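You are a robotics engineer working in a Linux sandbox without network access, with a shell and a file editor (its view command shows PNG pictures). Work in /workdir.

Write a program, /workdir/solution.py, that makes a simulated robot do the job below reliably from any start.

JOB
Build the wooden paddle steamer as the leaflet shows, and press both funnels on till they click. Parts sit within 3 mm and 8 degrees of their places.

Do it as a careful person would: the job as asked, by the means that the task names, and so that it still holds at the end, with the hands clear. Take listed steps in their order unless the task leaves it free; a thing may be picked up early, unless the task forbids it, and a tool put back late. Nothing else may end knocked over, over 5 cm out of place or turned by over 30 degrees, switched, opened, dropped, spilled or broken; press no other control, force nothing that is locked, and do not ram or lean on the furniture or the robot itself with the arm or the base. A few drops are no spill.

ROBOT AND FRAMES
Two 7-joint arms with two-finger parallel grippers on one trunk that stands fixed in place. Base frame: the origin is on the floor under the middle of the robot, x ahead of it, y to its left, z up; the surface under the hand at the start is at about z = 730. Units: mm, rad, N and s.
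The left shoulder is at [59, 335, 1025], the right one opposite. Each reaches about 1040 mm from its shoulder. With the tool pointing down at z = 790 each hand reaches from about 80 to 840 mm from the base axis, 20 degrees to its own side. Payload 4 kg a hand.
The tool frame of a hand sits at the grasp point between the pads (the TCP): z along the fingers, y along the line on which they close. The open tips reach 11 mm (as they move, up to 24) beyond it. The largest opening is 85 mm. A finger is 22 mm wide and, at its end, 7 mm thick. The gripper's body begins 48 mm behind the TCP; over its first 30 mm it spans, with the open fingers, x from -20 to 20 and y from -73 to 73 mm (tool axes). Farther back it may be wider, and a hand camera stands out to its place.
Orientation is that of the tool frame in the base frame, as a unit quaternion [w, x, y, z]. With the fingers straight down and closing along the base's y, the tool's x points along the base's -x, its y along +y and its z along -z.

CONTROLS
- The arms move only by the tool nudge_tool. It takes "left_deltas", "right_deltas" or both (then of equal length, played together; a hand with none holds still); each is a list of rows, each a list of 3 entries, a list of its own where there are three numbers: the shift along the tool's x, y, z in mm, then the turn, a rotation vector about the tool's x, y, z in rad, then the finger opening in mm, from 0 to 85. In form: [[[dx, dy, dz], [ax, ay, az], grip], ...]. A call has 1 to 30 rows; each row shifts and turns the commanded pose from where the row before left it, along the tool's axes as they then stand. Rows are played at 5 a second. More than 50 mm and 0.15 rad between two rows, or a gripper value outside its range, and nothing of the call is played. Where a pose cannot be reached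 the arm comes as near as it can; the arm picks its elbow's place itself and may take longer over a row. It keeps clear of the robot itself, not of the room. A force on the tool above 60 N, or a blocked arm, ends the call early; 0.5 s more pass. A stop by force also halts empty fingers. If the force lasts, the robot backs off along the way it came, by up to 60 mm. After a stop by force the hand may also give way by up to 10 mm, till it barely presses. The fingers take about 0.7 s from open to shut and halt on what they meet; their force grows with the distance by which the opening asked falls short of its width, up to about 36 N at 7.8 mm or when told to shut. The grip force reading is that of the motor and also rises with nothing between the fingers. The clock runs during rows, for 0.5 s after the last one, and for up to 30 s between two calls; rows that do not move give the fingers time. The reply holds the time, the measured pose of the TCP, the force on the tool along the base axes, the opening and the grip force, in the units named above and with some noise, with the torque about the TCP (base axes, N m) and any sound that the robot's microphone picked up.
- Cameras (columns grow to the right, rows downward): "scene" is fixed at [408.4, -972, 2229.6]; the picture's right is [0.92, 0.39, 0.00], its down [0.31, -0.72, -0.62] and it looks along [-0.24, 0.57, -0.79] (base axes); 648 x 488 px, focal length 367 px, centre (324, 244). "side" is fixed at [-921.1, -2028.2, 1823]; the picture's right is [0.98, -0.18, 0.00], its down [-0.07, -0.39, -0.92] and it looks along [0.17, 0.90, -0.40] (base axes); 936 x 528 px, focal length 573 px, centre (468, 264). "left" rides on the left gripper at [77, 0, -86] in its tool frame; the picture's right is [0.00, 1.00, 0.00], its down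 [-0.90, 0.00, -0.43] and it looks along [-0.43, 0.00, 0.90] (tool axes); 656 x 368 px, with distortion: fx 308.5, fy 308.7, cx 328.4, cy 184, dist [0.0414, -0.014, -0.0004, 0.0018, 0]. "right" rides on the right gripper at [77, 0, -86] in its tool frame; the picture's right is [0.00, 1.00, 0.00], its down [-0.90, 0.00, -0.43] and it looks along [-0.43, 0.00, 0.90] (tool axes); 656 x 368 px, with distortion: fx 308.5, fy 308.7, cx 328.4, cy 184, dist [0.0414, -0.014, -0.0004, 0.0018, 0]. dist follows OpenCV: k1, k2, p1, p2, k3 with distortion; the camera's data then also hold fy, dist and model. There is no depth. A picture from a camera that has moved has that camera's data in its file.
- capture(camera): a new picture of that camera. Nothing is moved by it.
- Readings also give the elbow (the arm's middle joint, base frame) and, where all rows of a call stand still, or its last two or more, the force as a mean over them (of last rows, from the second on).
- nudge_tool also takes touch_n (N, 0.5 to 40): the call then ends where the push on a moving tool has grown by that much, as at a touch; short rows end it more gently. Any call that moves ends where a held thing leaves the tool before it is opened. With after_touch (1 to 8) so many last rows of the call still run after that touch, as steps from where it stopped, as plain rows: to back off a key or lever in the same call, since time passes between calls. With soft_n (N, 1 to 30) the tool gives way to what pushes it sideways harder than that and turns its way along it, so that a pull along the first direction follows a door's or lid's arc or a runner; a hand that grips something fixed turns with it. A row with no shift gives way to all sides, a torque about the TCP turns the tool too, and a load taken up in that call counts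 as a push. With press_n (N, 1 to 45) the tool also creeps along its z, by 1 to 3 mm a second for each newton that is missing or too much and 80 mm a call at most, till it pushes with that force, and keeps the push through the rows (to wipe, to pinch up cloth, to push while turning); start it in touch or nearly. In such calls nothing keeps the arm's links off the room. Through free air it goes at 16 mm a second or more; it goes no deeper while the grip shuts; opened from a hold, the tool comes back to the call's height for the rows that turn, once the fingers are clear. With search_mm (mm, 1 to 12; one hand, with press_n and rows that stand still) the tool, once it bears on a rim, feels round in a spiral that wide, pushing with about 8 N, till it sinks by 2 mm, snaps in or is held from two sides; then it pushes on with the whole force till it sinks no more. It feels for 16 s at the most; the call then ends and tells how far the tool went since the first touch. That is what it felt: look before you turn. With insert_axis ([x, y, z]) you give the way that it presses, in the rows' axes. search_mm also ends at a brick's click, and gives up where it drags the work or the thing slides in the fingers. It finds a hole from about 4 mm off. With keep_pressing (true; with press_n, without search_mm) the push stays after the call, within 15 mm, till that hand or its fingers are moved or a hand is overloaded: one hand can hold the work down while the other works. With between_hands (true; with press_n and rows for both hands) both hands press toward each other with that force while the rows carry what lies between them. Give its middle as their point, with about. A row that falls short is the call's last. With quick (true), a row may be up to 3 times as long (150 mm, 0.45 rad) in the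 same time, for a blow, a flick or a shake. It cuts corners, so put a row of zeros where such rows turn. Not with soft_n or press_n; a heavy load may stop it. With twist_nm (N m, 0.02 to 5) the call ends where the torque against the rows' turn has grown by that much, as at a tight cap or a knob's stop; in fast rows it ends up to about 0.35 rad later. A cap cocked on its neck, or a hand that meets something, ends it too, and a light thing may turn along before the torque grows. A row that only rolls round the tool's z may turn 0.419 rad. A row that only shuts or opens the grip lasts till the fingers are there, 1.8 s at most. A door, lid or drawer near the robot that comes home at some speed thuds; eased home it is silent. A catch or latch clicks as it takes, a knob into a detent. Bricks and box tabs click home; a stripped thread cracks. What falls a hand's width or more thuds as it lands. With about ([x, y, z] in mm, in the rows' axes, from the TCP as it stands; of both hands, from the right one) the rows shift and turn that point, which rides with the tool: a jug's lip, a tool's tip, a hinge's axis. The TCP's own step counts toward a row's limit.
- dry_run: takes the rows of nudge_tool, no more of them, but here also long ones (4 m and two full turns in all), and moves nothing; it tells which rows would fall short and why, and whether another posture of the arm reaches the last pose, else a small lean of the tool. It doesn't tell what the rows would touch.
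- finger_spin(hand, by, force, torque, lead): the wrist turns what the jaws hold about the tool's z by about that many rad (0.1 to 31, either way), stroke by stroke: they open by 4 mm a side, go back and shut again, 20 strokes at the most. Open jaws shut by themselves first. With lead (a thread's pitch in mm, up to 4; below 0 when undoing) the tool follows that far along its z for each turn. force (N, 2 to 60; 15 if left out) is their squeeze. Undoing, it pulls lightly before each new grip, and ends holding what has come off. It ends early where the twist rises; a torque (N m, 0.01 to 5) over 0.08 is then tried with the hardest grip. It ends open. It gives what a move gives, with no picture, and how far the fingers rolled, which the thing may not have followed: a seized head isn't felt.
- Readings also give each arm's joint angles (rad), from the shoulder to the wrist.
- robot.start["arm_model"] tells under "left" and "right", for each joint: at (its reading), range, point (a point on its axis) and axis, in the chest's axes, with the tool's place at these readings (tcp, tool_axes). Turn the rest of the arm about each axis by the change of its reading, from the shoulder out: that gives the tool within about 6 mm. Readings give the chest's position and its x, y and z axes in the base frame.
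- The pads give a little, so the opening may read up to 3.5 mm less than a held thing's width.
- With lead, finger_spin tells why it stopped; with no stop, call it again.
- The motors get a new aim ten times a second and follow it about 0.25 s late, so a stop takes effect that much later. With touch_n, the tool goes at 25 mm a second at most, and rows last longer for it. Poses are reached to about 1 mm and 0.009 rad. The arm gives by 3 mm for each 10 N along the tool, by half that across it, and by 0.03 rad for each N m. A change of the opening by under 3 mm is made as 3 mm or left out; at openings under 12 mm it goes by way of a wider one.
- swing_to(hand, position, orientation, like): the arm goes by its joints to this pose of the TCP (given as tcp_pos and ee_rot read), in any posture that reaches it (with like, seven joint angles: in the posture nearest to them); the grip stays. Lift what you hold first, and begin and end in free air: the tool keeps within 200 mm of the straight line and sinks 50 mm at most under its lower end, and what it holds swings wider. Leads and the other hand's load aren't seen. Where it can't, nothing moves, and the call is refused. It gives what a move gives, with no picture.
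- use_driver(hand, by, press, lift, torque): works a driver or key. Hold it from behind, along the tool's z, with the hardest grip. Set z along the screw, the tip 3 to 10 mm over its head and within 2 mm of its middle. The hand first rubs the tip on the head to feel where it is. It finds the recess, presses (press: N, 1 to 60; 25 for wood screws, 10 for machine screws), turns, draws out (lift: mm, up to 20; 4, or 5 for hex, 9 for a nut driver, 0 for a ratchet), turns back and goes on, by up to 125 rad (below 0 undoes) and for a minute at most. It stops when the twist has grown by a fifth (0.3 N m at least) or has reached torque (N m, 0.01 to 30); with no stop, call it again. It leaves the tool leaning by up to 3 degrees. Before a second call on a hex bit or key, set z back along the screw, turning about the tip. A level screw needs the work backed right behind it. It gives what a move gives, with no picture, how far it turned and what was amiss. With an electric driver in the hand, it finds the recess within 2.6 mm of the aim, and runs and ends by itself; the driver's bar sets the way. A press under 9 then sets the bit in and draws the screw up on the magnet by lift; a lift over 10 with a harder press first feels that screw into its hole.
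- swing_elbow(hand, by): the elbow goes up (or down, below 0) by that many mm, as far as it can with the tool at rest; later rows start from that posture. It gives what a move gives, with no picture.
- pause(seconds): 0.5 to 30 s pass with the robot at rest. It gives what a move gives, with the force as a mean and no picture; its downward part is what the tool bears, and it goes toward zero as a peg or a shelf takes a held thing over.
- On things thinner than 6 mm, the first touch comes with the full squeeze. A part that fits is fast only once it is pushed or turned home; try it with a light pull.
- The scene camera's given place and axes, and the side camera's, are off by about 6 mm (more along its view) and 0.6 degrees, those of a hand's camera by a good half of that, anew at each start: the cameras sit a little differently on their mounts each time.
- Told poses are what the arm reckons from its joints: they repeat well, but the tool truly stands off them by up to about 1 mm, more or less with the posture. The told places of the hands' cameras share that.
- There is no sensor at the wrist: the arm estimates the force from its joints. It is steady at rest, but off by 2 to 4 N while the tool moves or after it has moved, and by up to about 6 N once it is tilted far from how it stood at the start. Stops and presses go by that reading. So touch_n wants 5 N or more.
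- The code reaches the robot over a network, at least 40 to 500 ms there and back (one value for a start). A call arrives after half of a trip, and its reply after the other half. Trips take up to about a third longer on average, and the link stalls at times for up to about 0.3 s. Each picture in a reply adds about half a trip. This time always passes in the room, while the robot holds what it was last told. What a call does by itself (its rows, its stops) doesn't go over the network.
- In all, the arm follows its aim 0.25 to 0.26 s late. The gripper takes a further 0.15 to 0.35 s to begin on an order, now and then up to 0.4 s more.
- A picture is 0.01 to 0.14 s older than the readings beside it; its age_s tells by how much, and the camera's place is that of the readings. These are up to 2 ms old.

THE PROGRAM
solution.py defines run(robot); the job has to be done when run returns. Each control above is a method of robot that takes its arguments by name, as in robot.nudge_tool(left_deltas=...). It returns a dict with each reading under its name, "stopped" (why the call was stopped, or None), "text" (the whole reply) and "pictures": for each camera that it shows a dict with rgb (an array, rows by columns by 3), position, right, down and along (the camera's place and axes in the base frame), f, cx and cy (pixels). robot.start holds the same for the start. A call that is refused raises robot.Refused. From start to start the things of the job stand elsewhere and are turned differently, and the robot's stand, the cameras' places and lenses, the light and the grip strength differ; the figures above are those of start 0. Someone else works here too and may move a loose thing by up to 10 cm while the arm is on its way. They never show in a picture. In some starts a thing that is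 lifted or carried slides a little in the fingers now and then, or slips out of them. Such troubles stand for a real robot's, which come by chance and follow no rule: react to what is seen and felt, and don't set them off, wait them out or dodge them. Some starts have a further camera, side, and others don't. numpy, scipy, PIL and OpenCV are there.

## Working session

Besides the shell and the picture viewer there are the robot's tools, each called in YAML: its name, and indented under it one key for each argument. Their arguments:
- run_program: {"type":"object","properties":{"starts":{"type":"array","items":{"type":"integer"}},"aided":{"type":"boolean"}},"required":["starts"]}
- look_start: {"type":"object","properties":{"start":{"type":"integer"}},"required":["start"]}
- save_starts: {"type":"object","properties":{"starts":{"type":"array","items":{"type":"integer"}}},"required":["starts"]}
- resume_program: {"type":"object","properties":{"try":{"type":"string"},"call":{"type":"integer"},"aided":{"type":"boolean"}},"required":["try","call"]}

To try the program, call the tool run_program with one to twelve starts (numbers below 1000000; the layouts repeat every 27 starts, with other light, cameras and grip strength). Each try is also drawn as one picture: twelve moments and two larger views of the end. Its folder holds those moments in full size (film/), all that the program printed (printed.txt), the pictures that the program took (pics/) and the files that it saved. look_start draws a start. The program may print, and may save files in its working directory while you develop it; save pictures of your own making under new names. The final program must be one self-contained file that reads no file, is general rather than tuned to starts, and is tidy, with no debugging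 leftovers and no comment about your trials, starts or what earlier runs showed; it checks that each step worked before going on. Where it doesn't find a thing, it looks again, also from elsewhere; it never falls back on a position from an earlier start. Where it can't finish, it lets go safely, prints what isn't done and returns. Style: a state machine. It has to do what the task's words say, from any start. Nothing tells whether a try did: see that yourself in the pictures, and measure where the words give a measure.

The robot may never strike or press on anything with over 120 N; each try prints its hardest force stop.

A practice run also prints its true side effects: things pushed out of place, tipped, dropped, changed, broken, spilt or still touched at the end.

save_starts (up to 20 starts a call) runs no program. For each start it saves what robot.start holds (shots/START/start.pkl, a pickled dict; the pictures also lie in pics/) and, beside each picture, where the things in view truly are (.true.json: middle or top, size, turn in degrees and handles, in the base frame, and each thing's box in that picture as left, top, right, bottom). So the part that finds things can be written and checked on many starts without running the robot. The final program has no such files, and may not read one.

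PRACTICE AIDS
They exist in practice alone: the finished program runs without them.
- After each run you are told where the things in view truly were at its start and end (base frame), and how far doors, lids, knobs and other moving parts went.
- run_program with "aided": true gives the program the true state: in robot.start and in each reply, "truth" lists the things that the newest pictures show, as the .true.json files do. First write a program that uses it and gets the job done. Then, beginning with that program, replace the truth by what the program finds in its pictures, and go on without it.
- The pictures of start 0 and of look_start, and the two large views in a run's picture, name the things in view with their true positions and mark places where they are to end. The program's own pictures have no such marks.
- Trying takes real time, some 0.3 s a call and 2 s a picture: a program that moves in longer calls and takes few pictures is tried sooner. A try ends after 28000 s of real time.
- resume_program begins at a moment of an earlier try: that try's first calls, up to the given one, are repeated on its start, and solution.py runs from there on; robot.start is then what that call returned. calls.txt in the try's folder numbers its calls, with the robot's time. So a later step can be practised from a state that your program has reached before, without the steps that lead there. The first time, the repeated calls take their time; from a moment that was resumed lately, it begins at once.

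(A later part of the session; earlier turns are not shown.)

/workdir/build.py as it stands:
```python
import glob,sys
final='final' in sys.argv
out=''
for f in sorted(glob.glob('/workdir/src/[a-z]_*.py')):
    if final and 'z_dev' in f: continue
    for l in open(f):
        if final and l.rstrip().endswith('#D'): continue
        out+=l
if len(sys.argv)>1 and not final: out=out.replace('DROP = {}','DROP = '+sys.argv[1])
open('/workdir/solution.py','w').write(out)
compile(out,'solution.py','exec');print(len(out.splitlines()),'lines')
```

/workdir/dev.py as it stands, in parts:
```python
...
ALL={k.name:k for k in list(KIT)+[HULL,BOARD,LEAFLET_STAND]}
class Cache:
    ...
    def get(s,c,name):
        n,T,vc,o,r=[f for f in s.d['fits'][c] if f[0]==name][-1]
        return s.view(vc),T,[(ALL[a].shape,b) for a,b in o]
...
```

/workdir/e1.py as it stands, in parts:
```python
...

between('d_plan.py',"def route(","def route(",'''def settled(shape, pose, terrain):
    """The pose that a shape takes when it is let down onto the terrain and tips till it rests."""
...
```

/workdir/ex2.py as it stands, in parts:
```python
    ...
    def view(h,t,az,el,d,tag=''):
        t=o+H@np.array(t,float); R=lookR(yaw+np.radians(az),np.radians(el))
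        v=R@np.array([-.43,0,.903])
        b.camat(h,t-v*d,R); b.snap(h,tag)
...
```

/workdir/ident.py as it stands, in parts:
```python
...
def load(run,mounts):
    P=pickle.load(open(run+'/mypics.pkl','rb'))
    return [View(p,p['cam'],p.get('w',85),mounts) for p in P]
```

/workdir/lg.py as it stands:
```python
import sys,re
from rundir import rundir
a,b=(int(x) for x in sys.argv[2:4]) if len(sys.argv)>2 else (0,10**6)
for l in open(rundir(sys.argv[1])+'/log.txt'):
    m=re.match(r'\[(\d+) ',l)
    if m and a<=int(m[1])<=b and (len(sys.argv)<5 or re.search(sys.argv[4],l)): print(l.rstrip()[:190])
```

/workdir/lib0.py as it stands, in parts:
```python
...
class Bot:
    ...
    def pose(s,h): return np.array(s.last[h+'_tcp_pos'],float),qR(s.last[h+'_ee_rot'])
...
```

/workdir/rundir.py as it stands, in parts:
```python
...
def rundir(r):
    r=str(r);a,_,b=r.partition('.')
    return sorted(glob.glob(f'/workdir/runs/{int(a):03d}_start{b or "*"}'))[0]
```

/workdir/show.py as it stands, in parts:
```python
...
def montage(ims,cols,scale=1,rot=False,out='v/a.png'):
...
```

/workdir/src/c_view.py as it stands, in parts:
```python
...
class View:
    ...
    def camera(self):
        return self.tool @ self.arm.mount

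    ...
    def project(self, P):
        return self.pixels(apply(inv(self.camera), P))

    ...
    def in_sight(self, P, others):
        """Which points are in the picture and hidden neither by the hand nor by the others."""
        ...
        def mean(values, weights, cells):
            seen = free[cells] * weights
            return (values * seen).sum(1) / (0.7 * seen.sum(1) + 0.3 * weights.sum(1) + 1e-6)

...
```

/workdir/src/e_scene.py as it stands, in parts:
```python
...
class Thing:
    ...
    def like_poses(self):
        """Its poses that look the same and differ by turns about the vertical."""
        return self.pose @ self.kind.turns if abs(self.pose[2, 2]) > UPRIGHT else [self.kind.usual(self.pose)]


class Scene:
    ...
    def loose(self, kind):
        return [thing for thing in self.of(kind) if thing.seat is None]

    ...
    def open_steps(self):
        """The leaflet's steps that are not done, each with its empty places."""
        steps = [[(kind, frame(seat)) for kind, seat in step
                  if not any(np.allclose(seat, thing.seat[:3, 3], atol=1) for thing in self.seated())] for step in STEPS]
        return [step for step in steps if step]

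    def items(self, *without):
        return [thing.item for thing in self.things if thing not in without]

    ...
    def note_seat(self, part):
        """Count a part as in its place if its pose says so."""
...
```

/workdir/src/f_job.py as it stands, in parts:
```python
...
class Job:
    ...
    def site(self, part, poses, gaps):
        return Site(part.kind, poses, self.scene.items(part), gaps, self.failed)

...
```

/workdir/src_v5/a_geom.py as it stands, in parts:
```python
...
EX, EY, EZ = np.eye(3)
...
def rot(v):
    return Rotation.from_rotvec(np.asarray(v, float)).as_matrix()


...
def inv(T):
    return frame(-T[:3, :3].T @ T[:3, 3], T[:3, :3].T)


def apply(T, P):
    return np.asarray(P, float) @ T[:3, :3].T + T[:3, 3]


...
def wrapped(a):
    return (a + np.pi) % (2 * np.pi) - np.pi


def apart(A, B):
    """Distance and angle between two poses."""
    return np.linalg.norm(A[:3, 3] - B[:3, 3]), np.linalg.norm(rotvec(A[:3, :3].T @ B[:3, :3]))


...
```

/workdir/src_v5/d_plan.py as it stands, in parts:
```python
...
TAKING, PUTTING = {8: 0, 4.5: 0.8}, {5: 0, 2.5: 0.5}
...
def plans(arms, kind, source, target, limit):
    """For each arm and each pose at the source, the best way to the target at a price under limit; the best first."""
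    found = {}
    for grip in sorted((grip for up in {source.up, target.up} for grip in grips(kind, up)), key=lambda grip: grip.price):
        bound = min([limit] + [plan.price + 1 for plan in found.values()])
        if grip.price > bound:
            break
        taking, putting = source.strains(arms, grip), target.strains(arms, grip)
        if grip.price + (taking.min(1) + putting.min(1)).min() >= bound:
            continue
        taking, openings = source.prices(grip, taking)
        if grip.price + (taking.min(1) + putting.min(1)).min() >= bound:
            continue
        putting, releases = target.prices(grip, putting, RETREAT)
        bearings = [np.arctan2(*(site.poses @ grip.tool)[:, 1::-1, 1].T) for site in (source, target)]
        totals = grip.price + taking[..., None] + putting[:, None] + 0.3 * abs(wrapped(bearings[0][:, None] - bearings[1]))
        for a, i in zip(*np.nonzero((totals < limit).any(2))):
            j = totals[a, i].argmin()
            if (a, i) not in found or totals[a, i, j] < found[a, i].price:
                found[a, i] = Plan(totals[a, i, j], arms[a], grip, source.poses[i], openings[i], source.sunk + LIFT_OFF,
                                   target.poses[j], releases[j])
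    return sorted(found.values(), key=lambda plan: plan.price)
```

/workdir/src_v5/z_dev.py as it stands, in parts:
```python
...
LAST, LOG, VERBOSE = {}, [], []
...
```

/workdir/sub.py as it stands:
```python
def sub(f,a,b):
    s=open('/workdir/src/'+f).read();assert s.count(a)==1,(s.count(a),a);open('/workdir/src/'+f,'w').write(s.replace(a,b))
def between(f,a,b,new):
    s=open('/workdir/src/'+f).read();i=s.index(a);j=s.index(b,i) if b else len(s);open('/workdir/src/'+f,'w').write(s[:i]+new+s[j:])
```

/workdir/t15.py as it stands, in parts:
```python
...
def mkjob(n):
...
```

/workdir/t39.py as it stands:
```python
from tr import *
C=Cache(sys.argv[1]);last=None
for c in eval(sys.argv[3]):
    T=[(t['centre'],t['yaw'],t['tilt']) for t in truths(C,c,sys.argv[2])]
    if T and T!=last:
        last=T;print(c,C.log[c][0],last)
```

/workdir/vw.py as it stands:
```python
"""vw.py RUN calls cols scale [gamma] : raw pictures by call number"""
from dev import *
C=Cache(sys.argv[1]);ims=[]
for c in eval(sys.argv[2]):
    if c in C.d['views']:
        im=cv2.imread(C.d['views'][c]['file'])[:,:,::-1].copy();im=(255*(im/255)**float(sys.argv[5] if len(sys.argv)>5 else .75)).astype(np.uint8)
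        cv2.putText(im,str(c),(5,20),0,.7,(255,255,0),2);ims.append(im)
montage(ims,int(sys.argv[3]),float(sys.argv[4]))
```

```bash
cd /workdir; cat rundir.py; python lg.py 32.2035 262 320 | grep -v "check hull" | cut -c1-140; python lg.py 32.1008 280 320 inspect; cat t15.py | head -40; cat fin.py
```

```text
import glob
def rundir(r):
    r=str(r);a,_,b=r.partition('.')
    return sorted(glob.glob(f'/workdir/runs/{int(a):03d}_start{b or "*"}'))[0]
[262 463s] held 0.44 (-0.1 -0.0 0.3|-0.4 0.1 -0.1) 0.47 (-0.4 0.0 0.7|-0.5 0.3 -0.1)
[262 463s]    off (-1.0 -0.4 18.9|0.1 0.2 -0.0)
[263 467s] insert [ 0.16 -0.16  0.3 ] [-1.6  1.9  3.8]
[264 468s] push 12 {}  [-2.8  3.4 11.9] 867.0
[264 468s] left [ 0.06 -0.36  0.4 ]
[265 468s] held 0.47 (-0.1 0.1 0.2|0.1 0.1 0.0) 0.49 (-0.3 0.2 0.4|-0.1 0.2 -0.0)
[265 468s]    off (0.1 0.0 0.1|-0.8 0.1 0.0)
[269 473s]    check mast 0.46 1.0 (0.1 -0.2 0.1|-0.0 -0.0 -0.0)
[269 473s]    seat mast (0.1 -0.2 0.1|-0.0 -0.0 -0.0)
[269 473s] == flagstaff left 2.1 w 14 lean [0, 0] [ 0.    0.   25.89] 30 24
[274 480s]    check flagstaff 0.6 0.99 (-1.7 -0.7 0.1|-0.0 -0.0 -0.1)
[276 487s] at take (0.1 0.2 -0.5|-0.1 0.0 -0.2) [-0.7  0.6  2.2]
[277 487s]    check flagstaff 0.68 0.76 (0.3 0.1 0.0|0.0 -0.0 1.3)
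[278 489s] width 14.0 [-0.3  1.7  3.6]
[281 494s] held 0.51 (-0.3 -0.0 -0.3|-0.1 -0.1 -0.0) 0.51 (-0.3 -0.0 -0.4|-0.1 -0.1 -0.0)
[281 494s]    off (1.2 -0.4 38.4|-0.3 -0.2 0.3)
[283 497s] held 0.46 (-0.3 -0.1 -0.3|-0.1 0.3 -0.0) 0.5 (-2.1 -0.0 -0.1|-0.1 7.4 0.0)
[283 497s]    off (0.1 0.4 18.7|-0.2 -0.4 -0.1)
[284 500s] insert [-0.03  0.33 -0.5 ] [-1.1  0.3  4.4]
[285 502s] push 12 {}  [-3.7  1.  11.9] 815.3
[285 502s] left [ 0.07  0.33 -0.6 ]
[286 502s] held 0.42 (-0.3 -0.0 -0.3|-0.0 0.3 -0.0) 0.44 (-0.5 -0.0 -0.4|-0.1 1.4 -0.0)
[286 502s]    off (-0.4 0.4 -0.8|0.3 0.1 -0.2)
[290 507s]    check flagstaff 0.47 0.99 (-0.2 0.2 -0.3|-0.1 0.0 5.3)
[290 507s]    seat flagstaff (-0.2 0.2 -0.3|-0.1 0.0 5.3)
[290 507s] TROUBLE release the flagstaff does not yet stand as the leaflet shows (595.0 259.8 872.6|-162.1 77.2 -0.5)
[301 525s]    check mast holder 0.86 1.0 (0.3 -1.3 1.2|0.1 0.1 -0.5)
[301 525s]    check flagstaff 0.43 1.0 (0.0 -0.1 0.1|-0.0 0.0 -1.2)
[301 525s]    seat flagstaff (0.1 0.1 -0.1|-0.2 0.2 3.9)
[310 544s]    check mast holder 0.89 1.0 (0.1 0.5 -0.5|0.1 0.0 -0.2)
[310 544s] inspect saloon block 0.21 0.08
[310 544s] inspect wheelhouse 0.7 1.0
[310 544s] inspect funnel 0.43 1.0
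[310 544s] inspect funnel 0.49 1.0
[310 544s] inspect paddle box 0.44 1.0
[310 544s] inspect paddle box 0.61 1.0
[310 544s] inspect capstan 0.55 1.0
[310 544s] inspect lifeboat 0.48 0.99
[310 544s] inspect sun deck 0.39 0.59
[310 544s] inspect mast 0.56 1.0
[310 544s] inspect flagstaff 0.62 0.97
[314 550s] END cpu 114
[295 528s] inspect saloon block 0.52 0.07
[295 528s] inspect wheelhouse 0.76 1.0
[295 528s] inspect funnel 0.71 1.0
[295 528s] inspect funnel 0.74 1.0
[295 528s] inspect paddle box 0.62 1.0
[295 528s] inspect paddle box 0.57 1.0
[295 528s] inspect capstan 0.65 1.0
[295 528s] inspect lifeboat 0.72 1.0
[295 528s] inspect sun deck 0.65 0.58
[295 528s] inspect mast 0.71 1.0
[295 528s] inspect flagstaff 0.65 0.99
from dev import *
import dev
VERBOSE.clear()
def mkjob(n):
    job=Job.__new__(Job);A=fake_arms()[::-1]
    for a,s in zip(A,(-1,1)): a.side=s
    job.arms=A;job.arm=A[0];job.failed=[];job.setbacks=0;job.feasible=lambda:True
    sc=job.scene=Scene();L,H=layout(n)
    for k,T in L:
        t=Thing(k)
        if k is HULL: sc.hull=t
        if k is BOARD:
            sc.board=t
            if T[0,1]<0: T=T@yawed(np.pi)
        sc.move(t,T)
    return job
def place(job):
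    p=job.part;p.pose=job.plan.goal;p.clicked=True
    if job.seat is not None: job.scene.note_seat(p)
if __name__=='__main__':
  for n in eval(sys.argv[1]):
    job=mkjob(n);out=[];t=time.time()
    for i in range(14):
        try: s=job.choose()
        except Trouble as e: out.append(str(e));break
        if s==job.inspect: break
        out.append('%s%s %.1f%s'%(job.part.kind.name[:3],job.arm.name[0].upper(),job.plan.price,'' if job.seat is not None else '*'));place(job)
    print(n,'%.0fs'%(time.time()-t),' '.join(out),flush=True)
"""fin.py RUN... : the last inspection pictures of runs, cropped to the steamer"""
from dev import *
ims=[]
n=int(sys.argv[1])
for run in sys.argv[2:]:
    C=Cache(run);cs=sorted(C.d['views'])[-3:]
    H=[f for c in sorted(C.d['fits']) for f in C.d['fits'][c] if f[0]=='hull'][-1][1]
    for c in cs[:n]:
        v=C.view(c);uv=v.project(apply(H,np.array(list(product((-210,210),(-75,75),(0,160))))));a=np.clip(uv.min(0),0,v.size).astype(int);b=np.clip(uv.max(0),0,v.size).astype(int)
        im=(255*(np.clip(v.rgb,0,255)/255)**.75).astype(np.uint8)[a[1]:b[1],a[0]:b[0]].copy();cv2.putText(im,run,(3,16),0,.55,(255,255,0),2);ims.append(im)
montage(ims,3,1 if len(ims)<=6 else .8)
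```

View /workdir/runs/032_start1008/film.png

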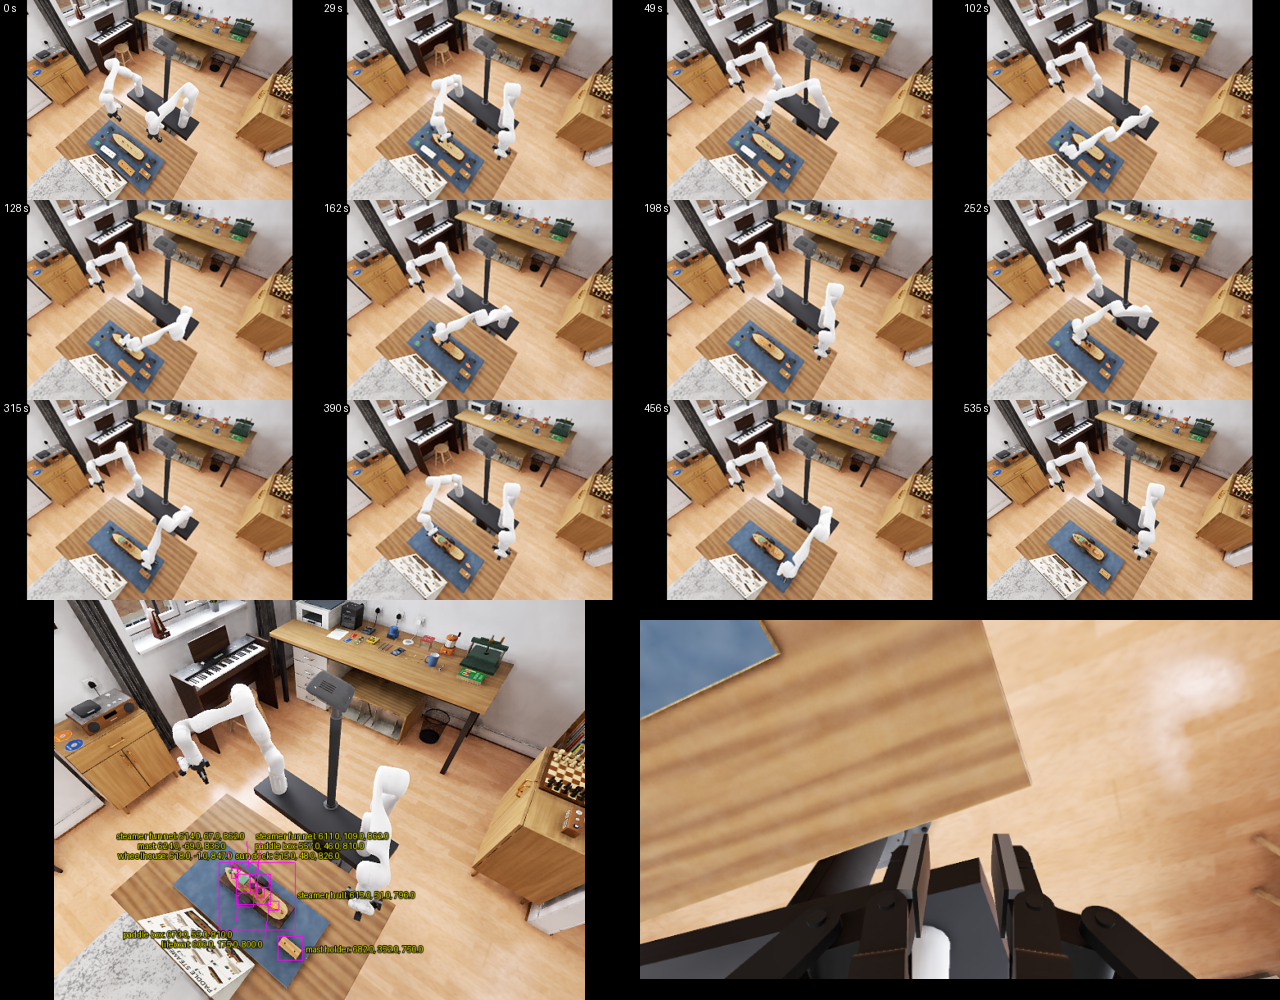

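```bash
cd /workdir && cat > t51.py <<'E'
from t15 import *
import t15
for n in eval(sys.argv[1]):
    job=mkjob(n);out=[];sc=job.scene
    for i in range(11):
        step=sc.open_steps()[0]
        if all(k.fold<2 for k,_ in step):
            k,seat=step[0];p=sc.loose(k)[0];p.pose=sc.hull.pose@seat;p.clicked=True;sc.note_seat(p);continue
        kind,seat=next(s for s in step if s[0].fold>1)
        R=[]
        for p in sc.loose(kind):
            goals=sc.hull.pose@seat@kind.turns
            free=plans(job.arms,kind,job.site(p,p.like_poses(),TAKING),job.site(p,goals,PUTTING),np.inf)[0]
            tied=min((pl for s in p.like_poses() for pl in plans(job.arms,kind,job.site(p,[s],TAKING),job.site(p,[min(goals,key=lambda g:apart(g,s)[1])],PUTTING),np.inf)),key=lambda q:q.price)
            R.append((free.price,tied.price,np.degrees(apart(free.start,free.goal)[1]),p))
        a,b,t,p=min(R,key=lambda r:r[0]);out.append('%s %.1f/%.1f(%.0f)'%(kind.name[:3],a,b,t));p.pose=sc.hull.pose@seat;sc.note_seat(p)
    print(n,*out,flush=True)
E
(timeout 560 python t51.py 'range(0,27,2)' > o1.txt 2>&1 & timeout 560 python t51.py 'range(1,27,2)' > o2.txt 2>&1; wait); cat o1.txt o2.txt; grep -n "def wheelhouse_shape" -A16 src/b_models.py
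```

```text
Traceback (most recent call last):
  File "/workdir/t51.py", line 14, in <module>
    tied=min((pl for s in p.like_poses() for pl in plans(job.arms,kind,job.site(p,[s],TAKING),job.site(p,[min(goals,key=lambda g:apart(g,s)[1])],PUTTING),np.inf)),key=lambda q:q.price)
ValueError: min() iterable argument is empty
Traceback (most recent call last):
  File "/workdir/t51.py", line 14, in <module>
    tied=min((pl for s in p.like_poses() for pl in plans(job.arms,kind,job.site(p,[s],TAKING),job.site(p,[min(goals,key=lambda g:apart(g,s)[1])],PUTTING),np.inf)),key=lambda q:q.price)
ValueError: min() iterable argument is empty
106:def wheelhouse_shape():
107-    shape = Shape(2.0).prism(square(18.1), 0, 28.3, "white").prism(square(20), 28.3, 31.6, "green")
108-    for quarter, i in product(range(4), (-1, 0, 1)):
109-        R = rot(EZ * quarter * np.pi / 2)
110-        window = oblong(-3.1, 3.1, 13.2, 21.6) + (11.05 * i, 0)
111-        shape.mark(np.insert(window, 0, 18.1, axis=1) @ R.T, R @ EX, "black")
112-    return shape.mark(at(square(4.2), 0), -EZ, "black").done()
113-
114-
115-def paddle_box_shape():
116-    arc = np.linspace(0, np.pi, 13)
117-    arch = np.vstack([(37.8, 0), np.c_[37.8 * np.cos(arc), 5.9 + 32.1 * np.sin(arc)], (-37.8, 0)])
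118-    shape = Shape(2.0).loft([np.insert(arch, 1, y, axis=1) for y in (-10.9, 10.9)], "black")
119-    for side in (-1, 1):
120-        ray = np.insert(oblong(-1.2, 1.2, 9.45, 29.4), 1, 11.35 * side, axis=1)
121-        for turn in np.arange(-4, 5) * np.pi / 10:
122-            shape.mark(ray @ rot(EY * turn).T * (1, 1, 0.91) + 5.45 * EZ, side * EY, "white")
```

```bash
cd /workdir && python - <<'E'
import json
for t in json.load(open('shots/102/pics/000_scene.true.json'))['things']: print({k:v for k,v in t.items() if k not in('box',)})
E
cat > t52.py <<'E'
from tr import *
VERBOSE.clear();best={}
name=sys.argv[1];shape=ALL[name].shape
for r in sys.argv[2:]:
    C=Cache(r);F=[f for c in sorted(C.d['fits']) if c<=35 for f in C.d['fits'][c] if f[0]==name];T=max(F,key=lambda f:f[4][0]*min(f[4][1],.7))[1]
    H=[f for c in sorted(C.d['fits']) if c<=35 for f in C.d['fits'][c] if f[0]=='hull'][-1][1]
    T=min(T@ALL[name].turns,key=lambda P:apart(P,H)[1])
    end=min(int(l[1:].split()[0]) for l in open(rundir(r)+'/log.txt') if '== '+name in l)+9
    for c in sorted(C.d['views']):
        if c>end: break
        v=C.view(c);e=apply(inv(T),v.camera[:3,3])-shape.middle;uv=v.project(apply(T,shape.corners))
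        if not v.in_sight(apply(T,shape.corners),[]).all(): continue
        for q in range(4):
            s=(rot(EZ*q*np.pi/2)@EX)@e/np.linalg.norm(e)**2.5
            m=uv.mean(0);h=np.ptp(uv,axis=0).max()*.65
            best.setdefault(q,[]).append((s,cv2.resize(cv2.getRectSubPix(np.clip(v.rgb,0,255).astype('u1'),(int(2*h),)*2,tuple(m)),(220,220),interpolation=cv2.INTER_CUBIC)))
        C.v.clear()
montage([x[1] for q in range(4) for x in sorted(best[q],key=lambda x:-x[0])[:5]],5,1)
E
python t52.py wheelhouse 32.1008 32.1014 32.2004 32.102 32.2035 32.2023 32.2052 24.34 24.30
```

```text
{'name': 'steamer hull', 'centre': [609.0, 15.0, 796.0], 'size': [410.0, 140.0, 114.0], 'yaw': -89.0, 'tilt': 0, 'foot_top_z': [739.0, 853.0]}
{'name': 'saloon block', 'centre': [762.0, -100.0, 754.0], 'size': [170.0, 50.0, 30.0], 'yaw': -86.0, 'tilt': 0, 'foot_top_z': [739.0, 769.0]}
{'name': 'sun deck', 'centre': [756.0, 135.0, 744.0], 'size': [182.0, 56.0, 10.0], 'yaw': -91.0, 'tilt': 0, 'foot_top_z': [739.0, 749.0]}
{'name': 'wheelhouse', 'centre': [769.0, -247.0, 755.0], 'size': [40.0, 40.0, 32.0], 'yaw': -77.0, 'tilt': 0, 'foot_top_z': [739.0, 771.0]}
{'name': 'paddle box', 'centre': [563.0, 294.0, 758.0], 'size': [76.0, 22.0, 38.0], 'yaw': -81.0, 'tilt': 0, 'foot_top_z': [739.0, 777.0]}
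{'name': 'paddle box', 'centre': [570.0, -271.0, 758.0], 'size': [76.0, 22.0, 38.0], 'yaw': -99.0, 'tilt': 0, 'foot_top_z': [739.0, 777.0]}
{'name': 'lifeboat', 'centre': [623.0, 290.0, 748.0], 'size': [62.0, 24.0, 18.0], 'yaw': -95.0, 'tilt': 0, 'foot_top_z': [739.0, 757.0]}
{'name': 'capstan', 'centre': [630.0, -255.0, 749.0], 'size': [18.0, 18.0, 21.0], 'yaw': -89.0, 'tilt': 0, 'foot_top_z': [739.0, 760.0]}
{'name': 'mast', 'centre': [692.0, 340.0, 806.0], 'size': [16.0, 16.0, 119.0], 'yaw': -89.0, 'tilt': 0, 'foot_top_z': [747.0, 866.0]}
{'name': 'flagstaff', 'centre': [685.0, 283.0, 785.0], 'size': [31.0, 14.0, 76.0], 'yaw': 1.0, 'tilt': 0, 'foot_top_z': [747.0, 823.0]}
{'name': 'steamer funnel', 'centre': [763.0, 283.0, 770.0], 'size': [26.0, 26.0, 62.0], 'yaw': -89.0, 'tilt': 0, 'foot_top_z': [739.0, 801.0]}
{'name': 'steamer funnel', 'centre': [695.0, -249.0, 770.0], 'size': [26.0, 26.0, 62.0], 'yaw': -89.0, 'tilt': 0, 'foot_top_z': [739.0, 801.0]}
{'name': 'mast holder', 'centre': [693.0, 312.0, 750.0], 'size': [104.0, 42.0, 22.0], 'yaw': -89.0, 'tilt': 0, 'foot_top_z': [739.0, 761.0]}
{'name': 'steamer project board', 'centre': [664.0, 16.0, 734.0], 'size': [760.0, 325.0, 9.0], 'yaw': -89.0, 'tilt': 0, 'foot_top_z': [730.0, 739.0]}
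```

View /workdir/v/a.png

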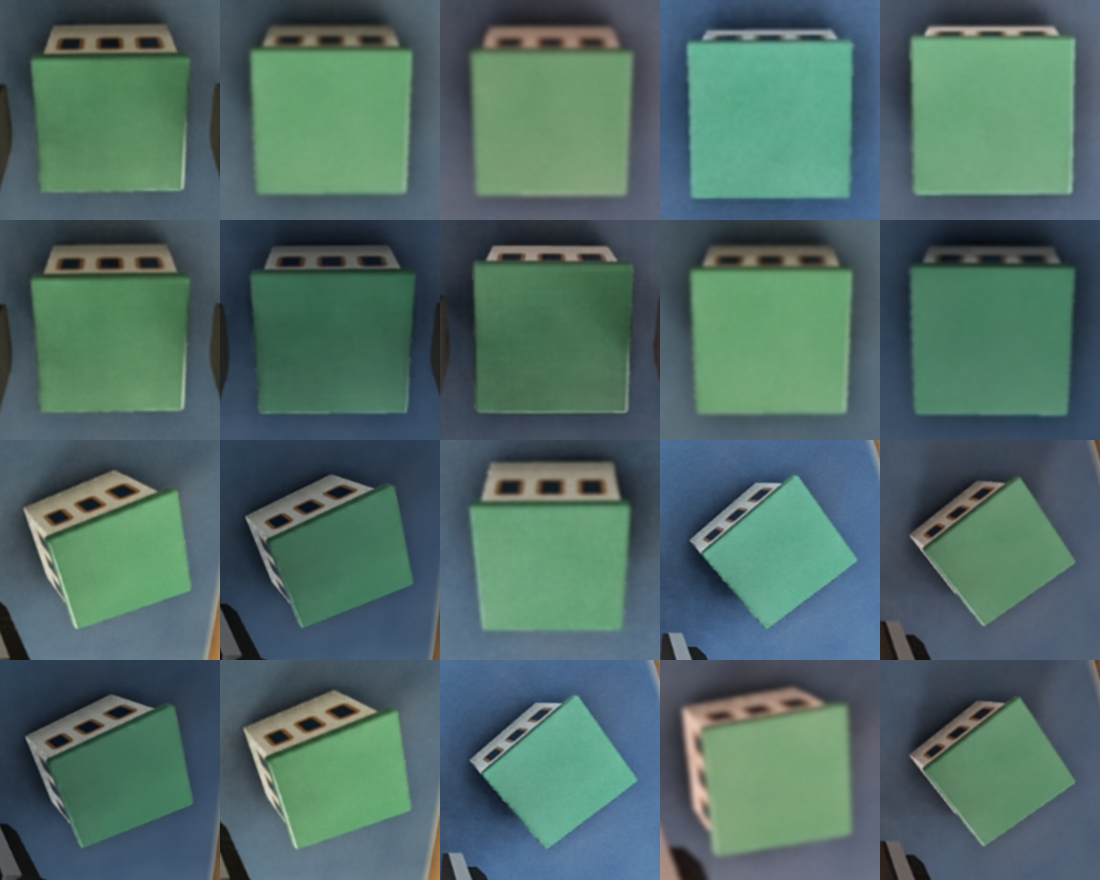

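```bash
cd /workdir && sed -i 's/PUTTING),np.inf)),key=lambda q:q.price)/PUTTING),np.inf)),key=lambda q:q.price,default=Plan(99,*[0]*7))/' t51.py && (timeout 560 python t51.py 'range(0,27,2)' > o1.txt 2>&1 & timeout 560 python t51.py 'range(1,27,2)' > o2.txt 2>&1; wait); cat o1.txt o2.txt | sort -n
```

```text
0 whe 1.2/1.2(12) pad 3.2/3.2(10) pad 2.1/2.1(8) lif 5.5/99.0(174)
1 whe 1.2/1.2(12) pad 4.4/4.4(10) pad 2.6/2.6(8) lif 5.6/99.0(174)
2 whe 1.9/2.1(78) pad 2.7/2.7(8) pad 2.1/2.1(10) lif 5.6/99.0(174)
3 whe 1.2/1.2(12) pad 5.2/6.5(170) pad 3.1/3.1(8) lif 5.5/99.0(174)
4 whe 1.6/2.0(78) pad 5.2/7.1(172) pad 3.1/3.1(10) lif 5.6/99.0(174)
5 whe 1.2/1.2(12) pad 2.8/2.8(10) pad 2.2/2.2(8) lif 5.5/99.0(174)
6 whe 1.9/2.1(78) pad 2.7/2.7(8) pad 2.1/2.1(10) lif 5.6/99.0(174)
7 whe 1.3/1.3(12) pad 5.2/6.4(170) pad 3.1/3.1(8) lif 5.5/99.0(174)
8 whe 1.2/1.2(12) pad 3.4/3.4(10) pad 2.1/2.1(8) lif 5.6/99.0(174)
9 whe 1.6/2.0(78) pad 4.0/4.0(8) pad 2.2/2.2(10) lif 5.6/99.0(174)
10 whe 1.9/2.1(78) pad 3.3/3.3(8) pad 2.4/2.4(10) lif 5.6/99.0(174)
11 whe 1.9/2.1(78) pad 2.7/2.7(8) pad 2.2/2.2(10) lif 5.5/99.0(174)
12 whe 1.2/1.2(12) pad 4.3/4.3(10) pad 2.4/2.4(8) lif 5.6/99.0(174)
13 whe 1.6/2.0(78) pad 2.7/2.7(8) pad 2.2/2.2(10) lif 5.6/99.0(174)
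14 whe 1.2/1.2(12) pad 2.7/2.7(10) pad 2.2/2.2(8) lif 5.6/99.0(174)
15 whe 1.6/2.0(78) pad 2.9/2.9(8) pad 2.2/2.2(10) lif 5.6/99.0(174)
16 whe 1.9/2.1(78) pad 3.0/3.0(8) pad 2.3/2.3(10) lif 5.6/99.0(174)
17 whe 1.8/2.1(78) pad 3.1/3.1(8) pad 2.1/2.1(10) lif 5.5/99.0(174)
18 whe 1.9/2.1(78) pad 3.3/3.3(8) pad 2.1/2.1(10) lif 5.6/99.0(174)
19 whe 1.2/1.2(12) pad 3.1/3.1(10) pad 2.1/2.1(8) lif 5.5/99.0(174)
20 whe 1.9/2.1(78) pad 7.1/7.1(10) pad 3.9/3.9(8) lif 5.5/99.0(174)
21 whe 1.6/1.6(12) pad 5.2/6.4(170) pad 3.2/3.2(8) lif 5.6/99.0(174)
22 whe 1.2/1.2(12) pad 4.0/4.0(10) pad 2.3/2.3(8) lif 5.6/99.0(174)
23 whe 1.9/2.1(78) pad 4.0/4.0(8) pad 2.3/2.3(10) lif 5.6/99.0(174)
24 whe 1.6/2.0(78) pad 5.2/6.4(170) pad 3.5/3.5(8) lif 5.6/99.0(174)
25 whe 1.2/1.2(12) pad 4.0/4.0(10) pad 3.1/3.1(8) lif 5.5/99.0(174)
26 whe 1.2/1.2(12) pad 2.7/2.7(10) pad 2.1/2.1(8) lif 5.6/99.0(174)
```

```bash
cd /workdir && cat > ed.py <<'E'
from sub import *
sub('d_plan.py','''        totals = grip.price + taking[..., None] + putting[:, None] + 0.3 * abs(wrapped(bearings[0][:, None] - bearings[1]))
''','''        turning = 0.3 * max(kind.fold, 1) * abs(wrapped(bearings[0][:, None] - bearings[1]))
        totals = grip.price + taking[..., None] + putting[:, None] + turning
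''')
E
python ed.py && python build.py '{"saloon block":.7,"sun deck":.5,"funnel":.3,"wheelhouse":.6,"paddle box":.6,"capstan":.8,"lifeboat":.8,"mast":.7,"flagstaff":.6}'
```

```text
2202 lines
```

run_program:
  starts: [7,12]
  aided: true

```text
start 7: the program ran to its end; ended at 1425 s after 683 calls; force stops 0; side effects: none; picture: runs/033_start7/film.png
truly, at the start (base frame, mm): steamer hull middle [628.0, -30.0, 796.0], turned -94.0 degrees; saloon block middle [770.0, -157.0, 754.0], turned -91.0 degrees; sun deck middle [785.0, 77.0, 744.0], turned -96.0 degrees; wheelhouse middle [765.0, -304.0, 755.0], turned -82.0 degrees; paddle box middle [607.0, 252.0, 758.0], turned -86.0 degrees; paddle box middle [564.0, -311.0, 758.0], turned -104.0 degrees; lifeboat middle [666.0, 243.0, 748.0], turned -100.0 degrees; capstan middle [625.0, -300.0, 749.0], turned -94.0 degrees; mast middle [739.0, 287.0, 806.0], turned -94.0 degrees; flagstaff middle [727.0, 231.0, 785.0], turned -4.0 degrees; steamer funnel middle [805.0, 224.0, 770.0], turned -94.0 degrees; steamer funnel middle [690.0, -299.0, 770.0], turned -94.0 degrees
truly, at the end (base frame, mm): steamer hull middle [628.0, -30.0, 796.0], turned -94.0 degrees; saloon block middle [628.0, -33.0, 806.0], turned -94.0 degrees; sun deck middle [628.0, -32.0, 826.0], turned -94.0 degrees; wheelhouse middle [625.0, -81.0, 847.0], turned -3.0 degrees; paddle box middle [571.0, -26.0, 810.0], turned -94.0 degrees; paddle box middle [686.0, -33.0, 810.0], turned -94.0 degrees; lifeboat middle [637.0, 95.0, 800.0], turned 86.0 degrees; capstan middle [618.0, -189.0, 801.0], turned -94.0 degrees; mast middle [621.0, -150.0, 836.0], turned -2.0 degrees; flagstaff middle [641.0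, 159.0, 815.0], turned -92.0 degrees; steamer funnel middle [630.0, -14.0, 862.0], turned -27.0 degrees; steamer funnel middle [632.0, 28.0, 862.0], turned -95.0 degrees
[63 148s] INJECT sun deck 2
carry: the part slipped out of the fingers
[136 290s] INJECT funnel 7
carry: the part slipped out of the fingers
approach: the funnel is not where it was
[235 489s] INJECT wheelhouse 5
carry: the part slipped out of the fingers
[278 577s] INJECT paddle box 22
carry: the part slipped out of the fingers
[365 744s] INJECT lifeboat 17
carry: the part slipped out of the fingers
approach: the lifeboat is not where it was
approach: the lifeboat is not where it was
[565 1133s] INJECT mast 10
carry: the part slipped out of the fingers
[608 1247s] INJECT mast 6
carry: the part slipped out of the fingers
The steamer is built.
[683 1425s] END cpu 572

start 12: the program ran to its end; ended at 1562 s after 669 calls; force stops 0; side effects: none; picture: runs/033_start12/film.png
truly, at the start (base frame, mm): steamer hull middle [600.0, -19.0, 796.0], turned -91.0 degrees; saloon block middle [748.0, -139.0, 754.0], turned -88.0 degrees; sun deck middle [751.0, 96.0, 744.0], turned -93.0 degrees; wheelhouse middle [751.0, -286.0, 755.0], turned -79.0 degrees; paddle box middle [564.0, 261.0, 758.0], turned -83.0 degrees; paddle box middle [550.0, -303.0, 758.0], turned -101.0 degrees; lifeboat middle [624.0, 256.0, 748.0], turned -97.0 degrees; capstan middle [611.0, -289.0, 749.0], turned -91.0 degrees; mast middle [695.0, 302.0, 806.0], turned -91.0 degrees; flagstaff middle [685.0, 247.0, 785.0], turned -1.0 degrees; steamer funnel middle [764.0, 243.0, 770.0], turned -91.0 degrees; steamer funnel middle [676.0, -285.0, 770.0], turned -91.0 degrees; steamer project board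 middle [655.0, -20.0, 734.0], turned -91.0 degrees; mast holder middle [694.0, 274.0, 750.0], turned -91.0 degrees
truly, at the end (base frame, mm): steamer hull middle [600.0, -19.0, 796.0], turned -91.0 degrees; saloon block middle [601.0, -22.0, 806.0], turned -91.0 degrees; sun deck middle [601.0, -22.0, 826.0], turned -91.0 degrees; wheelhouse middle [600.0, -71.0, 847.0], turned -91.0 degrees; paddle box middle [658.0, -20.0, 810.0], turned 89.0 degrees; paddle box middle [543.0, -18.0, 810.0], turned -91.0 degrees; lifeboat middle [603.0, 106.0, 800.0], turned -91.0 degrees; capstan middle [598.0, -179.0, 801.0], turned -95.0 degrees; mast middle [599.0, -139.0, 837.0], turned 127.0 degrees; flagstaff middle [603.0, 170.0, 815.0], turned -89.0 degrees; steamer funnel middle [601.0, 39.0, 862.0], turned -92.0 degrees; steamer funnel middle [601.0, -3.0, 862.0], turned -84.0 degrees
approach: the saloon block is not where it was
[58 168s] INJECT saloon block 6
carry: the part slipped out of the fingers
[141 398s] INJECT sun deck 2
carry: the part slipped out of the fingers
[207 521s] INJECT funnel 6
carry: the part slipped out of the fingers
[259 622s] INJECT wheelhouse 5
carry: the part slipped out of the fingers
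[302 715s] INJECT paddle box 17
carry: the part slipped out of the fingers
grasp: the fingers did not close on the part as planned
approach: the paddle box is not where it was
approach: the paddle box is not where it was
[510 1201s] INJECT lifeboat 7
carry: the part slipped out of the fingers
[553 1279s] INJECT mast 12
carry: the part slipped out of the fingers
[595 1382s] INJECT mast 9
carry: the part slipped out of the fingers
The steamer is built.
[669 1562s] END cpu 797
```

```bash
cd /workdir && python build.py && python lg.py 33.7 365 520 'lifeboat|found|TROUBLE' | grep -v " seat " | cut -c1-150; python t39.py 33.7 'lifeboat' 'range(365,520)' | head -8; echo; python lg.py 33.12 302 470 '(search|==|== push) paddle|found|TROUBLE|width' | cut -c1-150; python t39.py 33.12 'paddle box' 'range(302,470)' | head -14
```

```text
2202 lines
[365 744s] INJECT lifeboat 17
[366 749s] TROUBLE carry the part slipped out of the fingers (652.2 172.0 848.0|-179.0 6.3 -2.3)
[377 764s] search lifeboat [0.52 0.51 0.51 0.51 0.51 0.49 0.49]
[377 764s]    found (656.3 201.1 749.7|85.0 26.3 19.9) up [-0.08  1.    0.03]
[377 764s] == push lifeboat (685.2 174.1 775.8|170.2 -58.5 0.0) [-35.49  27.66   0.  ]
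[381 792s]    check lifeboat 0.5 0.2 (1.3 0.1 -0.7|0.4 -4.3 -0.1)
[394 814s] search lifeboat [0.61 0.6  0.55 0.55 0.55 0.55 0.52]
[394 814s]    found (629.5 221.0 749.7|79.6 43.2 37.7) up [-0.08  1.    0.03]
[394 814s] == lifeboat left 8.1 w 61 lean [24, 25] [ 0.   14.67  6.33] 77 71 STOPOVER (596.9 300.6 748.6|83.9 29.9 23.8)
[399 834s]    check lifeboat 0.69 1.0 (-0.1 -0.1 -0.1|2.5 -0.2 -0.2)
[402 839s]    check lifeboat 0.49 1.0 (-0.0 -0.4 0.0|0.2 0.1 0.0)
[421 867s]    check lifeboat 0.67 1.0 (0.7 -13.2 -0.9|-1.9 -0.1 6.3)
[421 867s] == lifeboat left 4.3 w 61 lean [4, 5] [ 0.   11.58 13.35] 77 71 STOPOVER (596.9 300.6 748.6|83.9 29.9 23.8)
[426 872s]    check lifeboat 0.41 1.0 (-0.3 -0.7 -0.1|0.2 1.0 -0.0)
[429 878s]    check lifeboat 0.38 1.0 (-0.0 -1.1 -0.9|0.2 0.7 -0.0)
[448 910s]    check lifeboat 0.43 1.0 (2.0 -10.6 -0.2|0.4 -1.7 0.8)
[448 910s] == lifeboat left 6.3 w 61 lean [24, 65] [ 0.   13.51 20.38] 77 71 STOPOVER (602.0 293.2 737.4|-0.0 0.0 60.0)
[453 915s]    check lifeboat 0.02 1.0 (-1.3 -0.0 -1.2|0.0 -0.6 -0.0)
[453 915s] TROUBLE approach the lifeboat is not where it was (609.4 285.3 821.0|-147.0 81.7 34.2)
[464 934s] search lifeboat [0.63 0.6  0.58 0.58 0.57 0.57 0.54]
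[464 934s]    found (598.7 299.1 749.8|84.6 28.0 21.7) up [-0.08  1.    0.03]
[464 934s] == lifeboat left 7.0 w 61 lean [25, 64] [ 0.   14.24 20.54] 77 71 STOPOVER (602.0 293.2 737.4|-0.0 0.0 60.0)
[469 950s]    check lifeboat 0.43 1.0 (-0.1 -0.5 -1.2|0.0 -0.3 -0.0)
[472 956s]    check lifeboat 0.45 1.0 (0.1 0.0 -1.8|5.4 0.4 -0.1)
[491 988s]    check lifeboat 0.18 1.0 (0.5 1.5 -0.8|-0.0 -0.1 3.2)
[491 988s] == lifeboat left 1.8 w 24 lean [9, 9] [-2.19  0.   26.85] 40 34
[496 997s]    check lifeboat 0.13 1.0 (2.2 0.8 0.0|0.0 0.0 -1.0)
[496 997s] TROUBLE approach the lifeboat is not where it was (602.0 294.9 832.4|149.0 91.8 -10.4)
[507 1011s] search lifeboat [0.73 0.63 0.63 0.63 0.63 0.52 0.46]
[507 1011s]    found (601.0 293.4 756.9|91.3 -155.1 0.0) up [ 0.  0. -1.]
[507 1011s] == lifeboat left 9.4 w 24 lean [48, 78] [-16.91  -0.    -8.07] 40 34 STOPOVER (595.7 289.5 761.3|-14.2 53.1 27.7)
[512 1034s]    check lifeboat 0.28 1.0 (2.0 0.9 0.6|-0.0 0.0 0.1)
[515 1039s]    check lifeboat 0.27 1.0 (1.9 -0.2 0.1|-0.0 -0.0 0.5)
365 nudge_tool [([667.0, 243.0, 764.0], -100.0, 0)]
366 nudge_tool [([661.0, 194.0, 752.0], -151.0, 89)]
383 nudge_tool [([636.0, 216.0, 751.0], -128.0, 90)]
384 nudge_tool [([636.0, 216.0, 751.0], -128.0, 89)]
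403 nudge_tool [([637.0, 216.0, 751.0], -128.0, 89)]
404 nudge_tool [([637.0, 216.0, 765.0], -128.0, 89)]
405 nudge_tool [([602.0, 294.0, 775.0], -146.0, 92)]
406 capture [([602.0, 293.0, 776.0], -146.0, 92)]

[303 719s] TROUBLE carry the part slipped out of the fingers (599.1 -178.0 831.2|-143.9 -106.3 0.4)
[314 733s] search paddle box [0.48 0.45 0.45 0.44 0.4  0.35 0.35]
[314 733s]    found (578.8 -251.4 778.0|-68.4 -160.1 -4.0) up [ 0.11  0.   -0.99]
[314 733s]    found (621.6 -291.1 747.4|105.3 -36.7 105.0) up [ 1.  0. -0.]
[314 733s] == paddle box left 6.1 w 76 lean [8, 8] [-0.    4.19 17.36] 85 85
[325 779s] width 76.0 [0.  0.8 4.1]
[338 802s] == paddle box right 2.6 w 76 lean [6, 6] [-0.    0.    5.83] 85 85 STOPOVER (746.6 -340.5 776.2|177.4 -23.4 9.9)
[349 840s] width 75.6 [-0.6 -1.4  0.2]
[367 873s] == paddle box right 5.7 w 76 lean [74, 16] [0.   7.55 3.8 ] 85 85 STOPOVER (753.6 -322.7 749.3|89.4 -11.8 -11.8)
[371 888s] == paddle box right 7.0 w 76 lean [80, 16] [0.   7.55 3.8 ] 85 85 STOPOVER (753.6 -322.7 749.3|89.4 -11.8 -11.8)
[375 898s] == paddle box right 4.6 w 76 lean [75, 8] [0.   6.46 4.64] 85 85 STOPOVER (753.6 -322.7 749.3|89.4 -11.8 -11.8)
[383 917s] width 15.2 [ 0.1 -1.5 -1.2]
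[384 919s] TROUBLE grasp the fingers did not close on the part as planned (754.7 -357.3 799.4|-90.0 -74.8 -74.4)
[394 932s] == paddle box right 8.9 w 76 lean [75, 16] [0.   7.55 3.8 ] 85 85 STOPOVER (753.6 -322.7 749.3|89.4 -11.8 -11.8)
[398 950s] == paddle box right 8.3 w 76 lean [71, 16] [0.   7.55 3.8 ] 85 85 STOPOVER (753.6 -322.7 749.3|89.4 -11.8 -11.8)
[402 960s] TROUBLE approach the paddle box is not where it was (735.7 -350.3 829.3|-94.3 -79.6 -76.2)
[412 975s] search paddle box [0.53 0.49 0.49 0.49 0.49 0.46 0.43]
[412 975s]    found (717.2 -334.1 775.9|177.2 -24.1 9.8) up [ 0.11  0.   -0.99]
[412 975s] == paddle box right 5.7 w 76 lean [74, 16] [0.   7.55 3.8 ] 85 85 STOPOVER (753.6 -322.7 749.3|89.4 -11.8 -11.8)
[420 1020s] width 76.0 [ 1.2 -1.3 -3.3]
[437 1044s] == paddle box right 6.3 w 76 lean [57, 32] [ 0.    3.27 19.65] 85 85
[441 1054s] == paddle box right 5.7 w 76 lean [63, 24] [ 0.    2.51 19.22] 85 85
[445 1058s] TROUBLE approach the paddle box is not where it was (747.7 -346.5 816.4|-101.7 -77.3 -60.7)
[455 1071s] search paddle box [0.54 0.54 0.41 0.37 0.37 0.34 0.28]
[455 1071s]    found (754.0 -322.6 749.8|88.8 -11.4 -11.1) up [0.01 1.   0.01]
[455 1071s] == paddle box right 6.6 w 76 lean [65, 24] [-0.    9.18 19.22] 85 85
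[463 1116s] width 76.0 [ 0.2 -3.1  0.2]
302 nudge_tool [([564.0, 261.0, 758.0], -83.0, 0), ([550.0, -303.0, 774.0], -101.0, 0)]
303 nudge_tool [([564.0, 261.0, 758.0], -83.0, 0), ([570.0, -250.0, 760.0], -48.0, 169)]
304 nudge_tool [([564.0, 261.0, 758.0], -83.0, 0), ([575.0, -249.0, 758.0], -46.0, 169)]
326 nudge_tool [([563.0, 262.0, 774.0], -83.0, 0), ([575.0, -249.0, 758.0], -46.0, 169)]
327 nudge_tool [([642.0, 33.0, 924.0], 123.0, 5), ([575.0, -249.0, 758.0], -46.0, 169)]
328 nudge_tool [([659.0, -20.0, 844.0], 90.0, 0), ([575.0, -249.0, 758.0], -46.0, 169)]
330 nudge_tool [([658.0, -20.0, 824.0], 89.0, 1), ([575.0, -249.0, 758.0], -46.0, 169)]
331 capture [([658.0, -20.0, 823.0], 89.0, 1), ([575.0, -249.0, 758.0], -46.0, 169)]
332 nudge_tool [([658.0, -20.0, 810.0], 89.0, 0), ([575.0, -249.0, 758.0], -46.0, 169)]
349 nudge_tool [([658.0, -20.0, 810.0], 89.0, 0), ([575.0, -250.0, 759.0], -46.0, 168)]
350 nudge_tool [([658.0, -20.0, 810.0], 89.0, 0), ([575.0, -250.0, 774.0], -46.0, 168)]
351 nudge_tool [([658.0, -20.0, 810.0], 89.0, 0), ([750.0, -341.0, 780.0], 165.0, 168)]
353 nudge_tool [([658.0, -20.0, 810.0], 89.0, 0), ([751.0, -340.0, 767.0], 165.0, 168)]
354 nudge_tool [([658.0, -20.0, 810.0], 89.0, 0), ([750.0, -340.0, 759.0], 165.0, 168)]
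```

```bash
cd /workdir && cat > t48.py <<'E'
from tr import *
R=pickle.load(open(rundir(sys.argv[1])+'/rec.pkl','rb'));h=sys.argv[2]
for c in eval(sys.argv[3]):
    n,a,r=R[c];print(c,n,{k:(len(v) if 'deltas' in k else v) for k,v in a.items()},r.get(h+'_tcp_pos'),r.get(h+'_wrist_force'),(r.get('stopped') or '')[:60])
E
python t48.py 33.7 left '[*range(403,411),*range(430,438)]'; python t39.py 33.7 'lifeboat' 'range(406,465)'; python lg.py 33.7 400 450 'held'; python vw.py 33.7 "[448,453]" 2 1
```

```text
403 nudge_tool {'left_deltas': 1} [635.0, 219.2, 764.3] [-0.1, 0.4, 2.6] 
404 nudge_tool {'left_deltas': 2} [634.9, 218.6, 779.1] [0.3, 1.6, -2.3] 
405 nudge_tool {'left_deltas': 6} [600.9, 297.9, 788.6] [-0.4, 0.2, -0.9] 
406 capture {'camera': 'left'} None None 
407 nudge_tool {'left_deltas': 1} [599.3, 298.5, 783.0] [-0.7, 0.8, -1.2] 
408 nudge_tool {'left_deltas': 7, 'touch_n': 7} [599.9, 299.1, 769.6] [1.0, -0.6, 0.7] 
409 nudge_tool {'left_deltas': 1} [599.9, 299.1, 769.6] [1.4, -1.0, 0.3] 
410 nudge_tool {'left_deltas': 2} [594.9, 310.8, 791.6] [-0.3, -1.3, -1.9] 
430 nudge_tool {'left_deltas': 1} [603.3, 291.6, 763.2] [-1.8, -0.2, -0.8] 
431 nudge_tool {'left_deltas': 2} [603.0, 291.0, 778.9] [-1.3, 0.8, -3.7] 
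432 nudge_tool {'left_deltas': 1} [605.9, 290.5, 787.1] [-0.5, 0.5, -2.6] 
433 capture {'camera': 'left'} None None 
434 nudge_tool {'left_deltas': 1} [605.4, 290.3, 773.0] [-0.3, -0.6, -2.2] 
435 nudge_tool {'left_deltas': 7, 'touch_n': 7} [606.4, 289.5, 763.6] [0.0, -0.1, -1.7] stopped in row 7 (left hand): the force on the tool changed 
436 nudge_tool {'left_deltas': 1} [606.5, 289.5, 763.7] [0.2, 1.1, -3.2] 
437 nudge_tool {'left_deltas': 2} [607.4, 290.9, 788.5] [0.0, 2.0, -3.1] 
406 capture [([602.0, 293.0, 776.0], -146.0, 92)]
407 nudge_tool [([601.0, 294.0, 770.0], -145.0, 97)]
408 nudge_tool [([602.0, 294.0, 757.0], -145.0, 97)]
409 nudge_tool [([600.0, 295.0, 751.0], -146.0, 89)]
430 nudge_tool [([601.0, 295.0, 751.0], -147.0, 89)]
431 nudge_tool [([601.0, 295.0, 766.0], -147.0, 89)]
432 nudge_tool [([603.0, 293.0, 774.0], -148.0, 93)]
433 capture [([602.0, 293.0, 775.0], -148.0, 92)]
434 nudge_tool [([602.0, 292.0, 760.0], -148.0, 93)]
435 nudge_tool [([603.0, 292.0, 751.0], -147.0, 92)]
436 nudge_tool [([603.0, 292.0, 751.0], -148.0, 89)]
[406 844s] held 0.43 (0.2 -0.0 0.4|0.1 -0.3 -0.1) 0.64 (-3.4 -0.9 9.7|0.0 -5.2 -0.0)
[433 882s] held 0.31 (0.1 -0.2 0.8|-0.1 -0.3 0.1) 0.32 (0.2 -0.1 1.0|-0.1 -1.3 0.1)
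```

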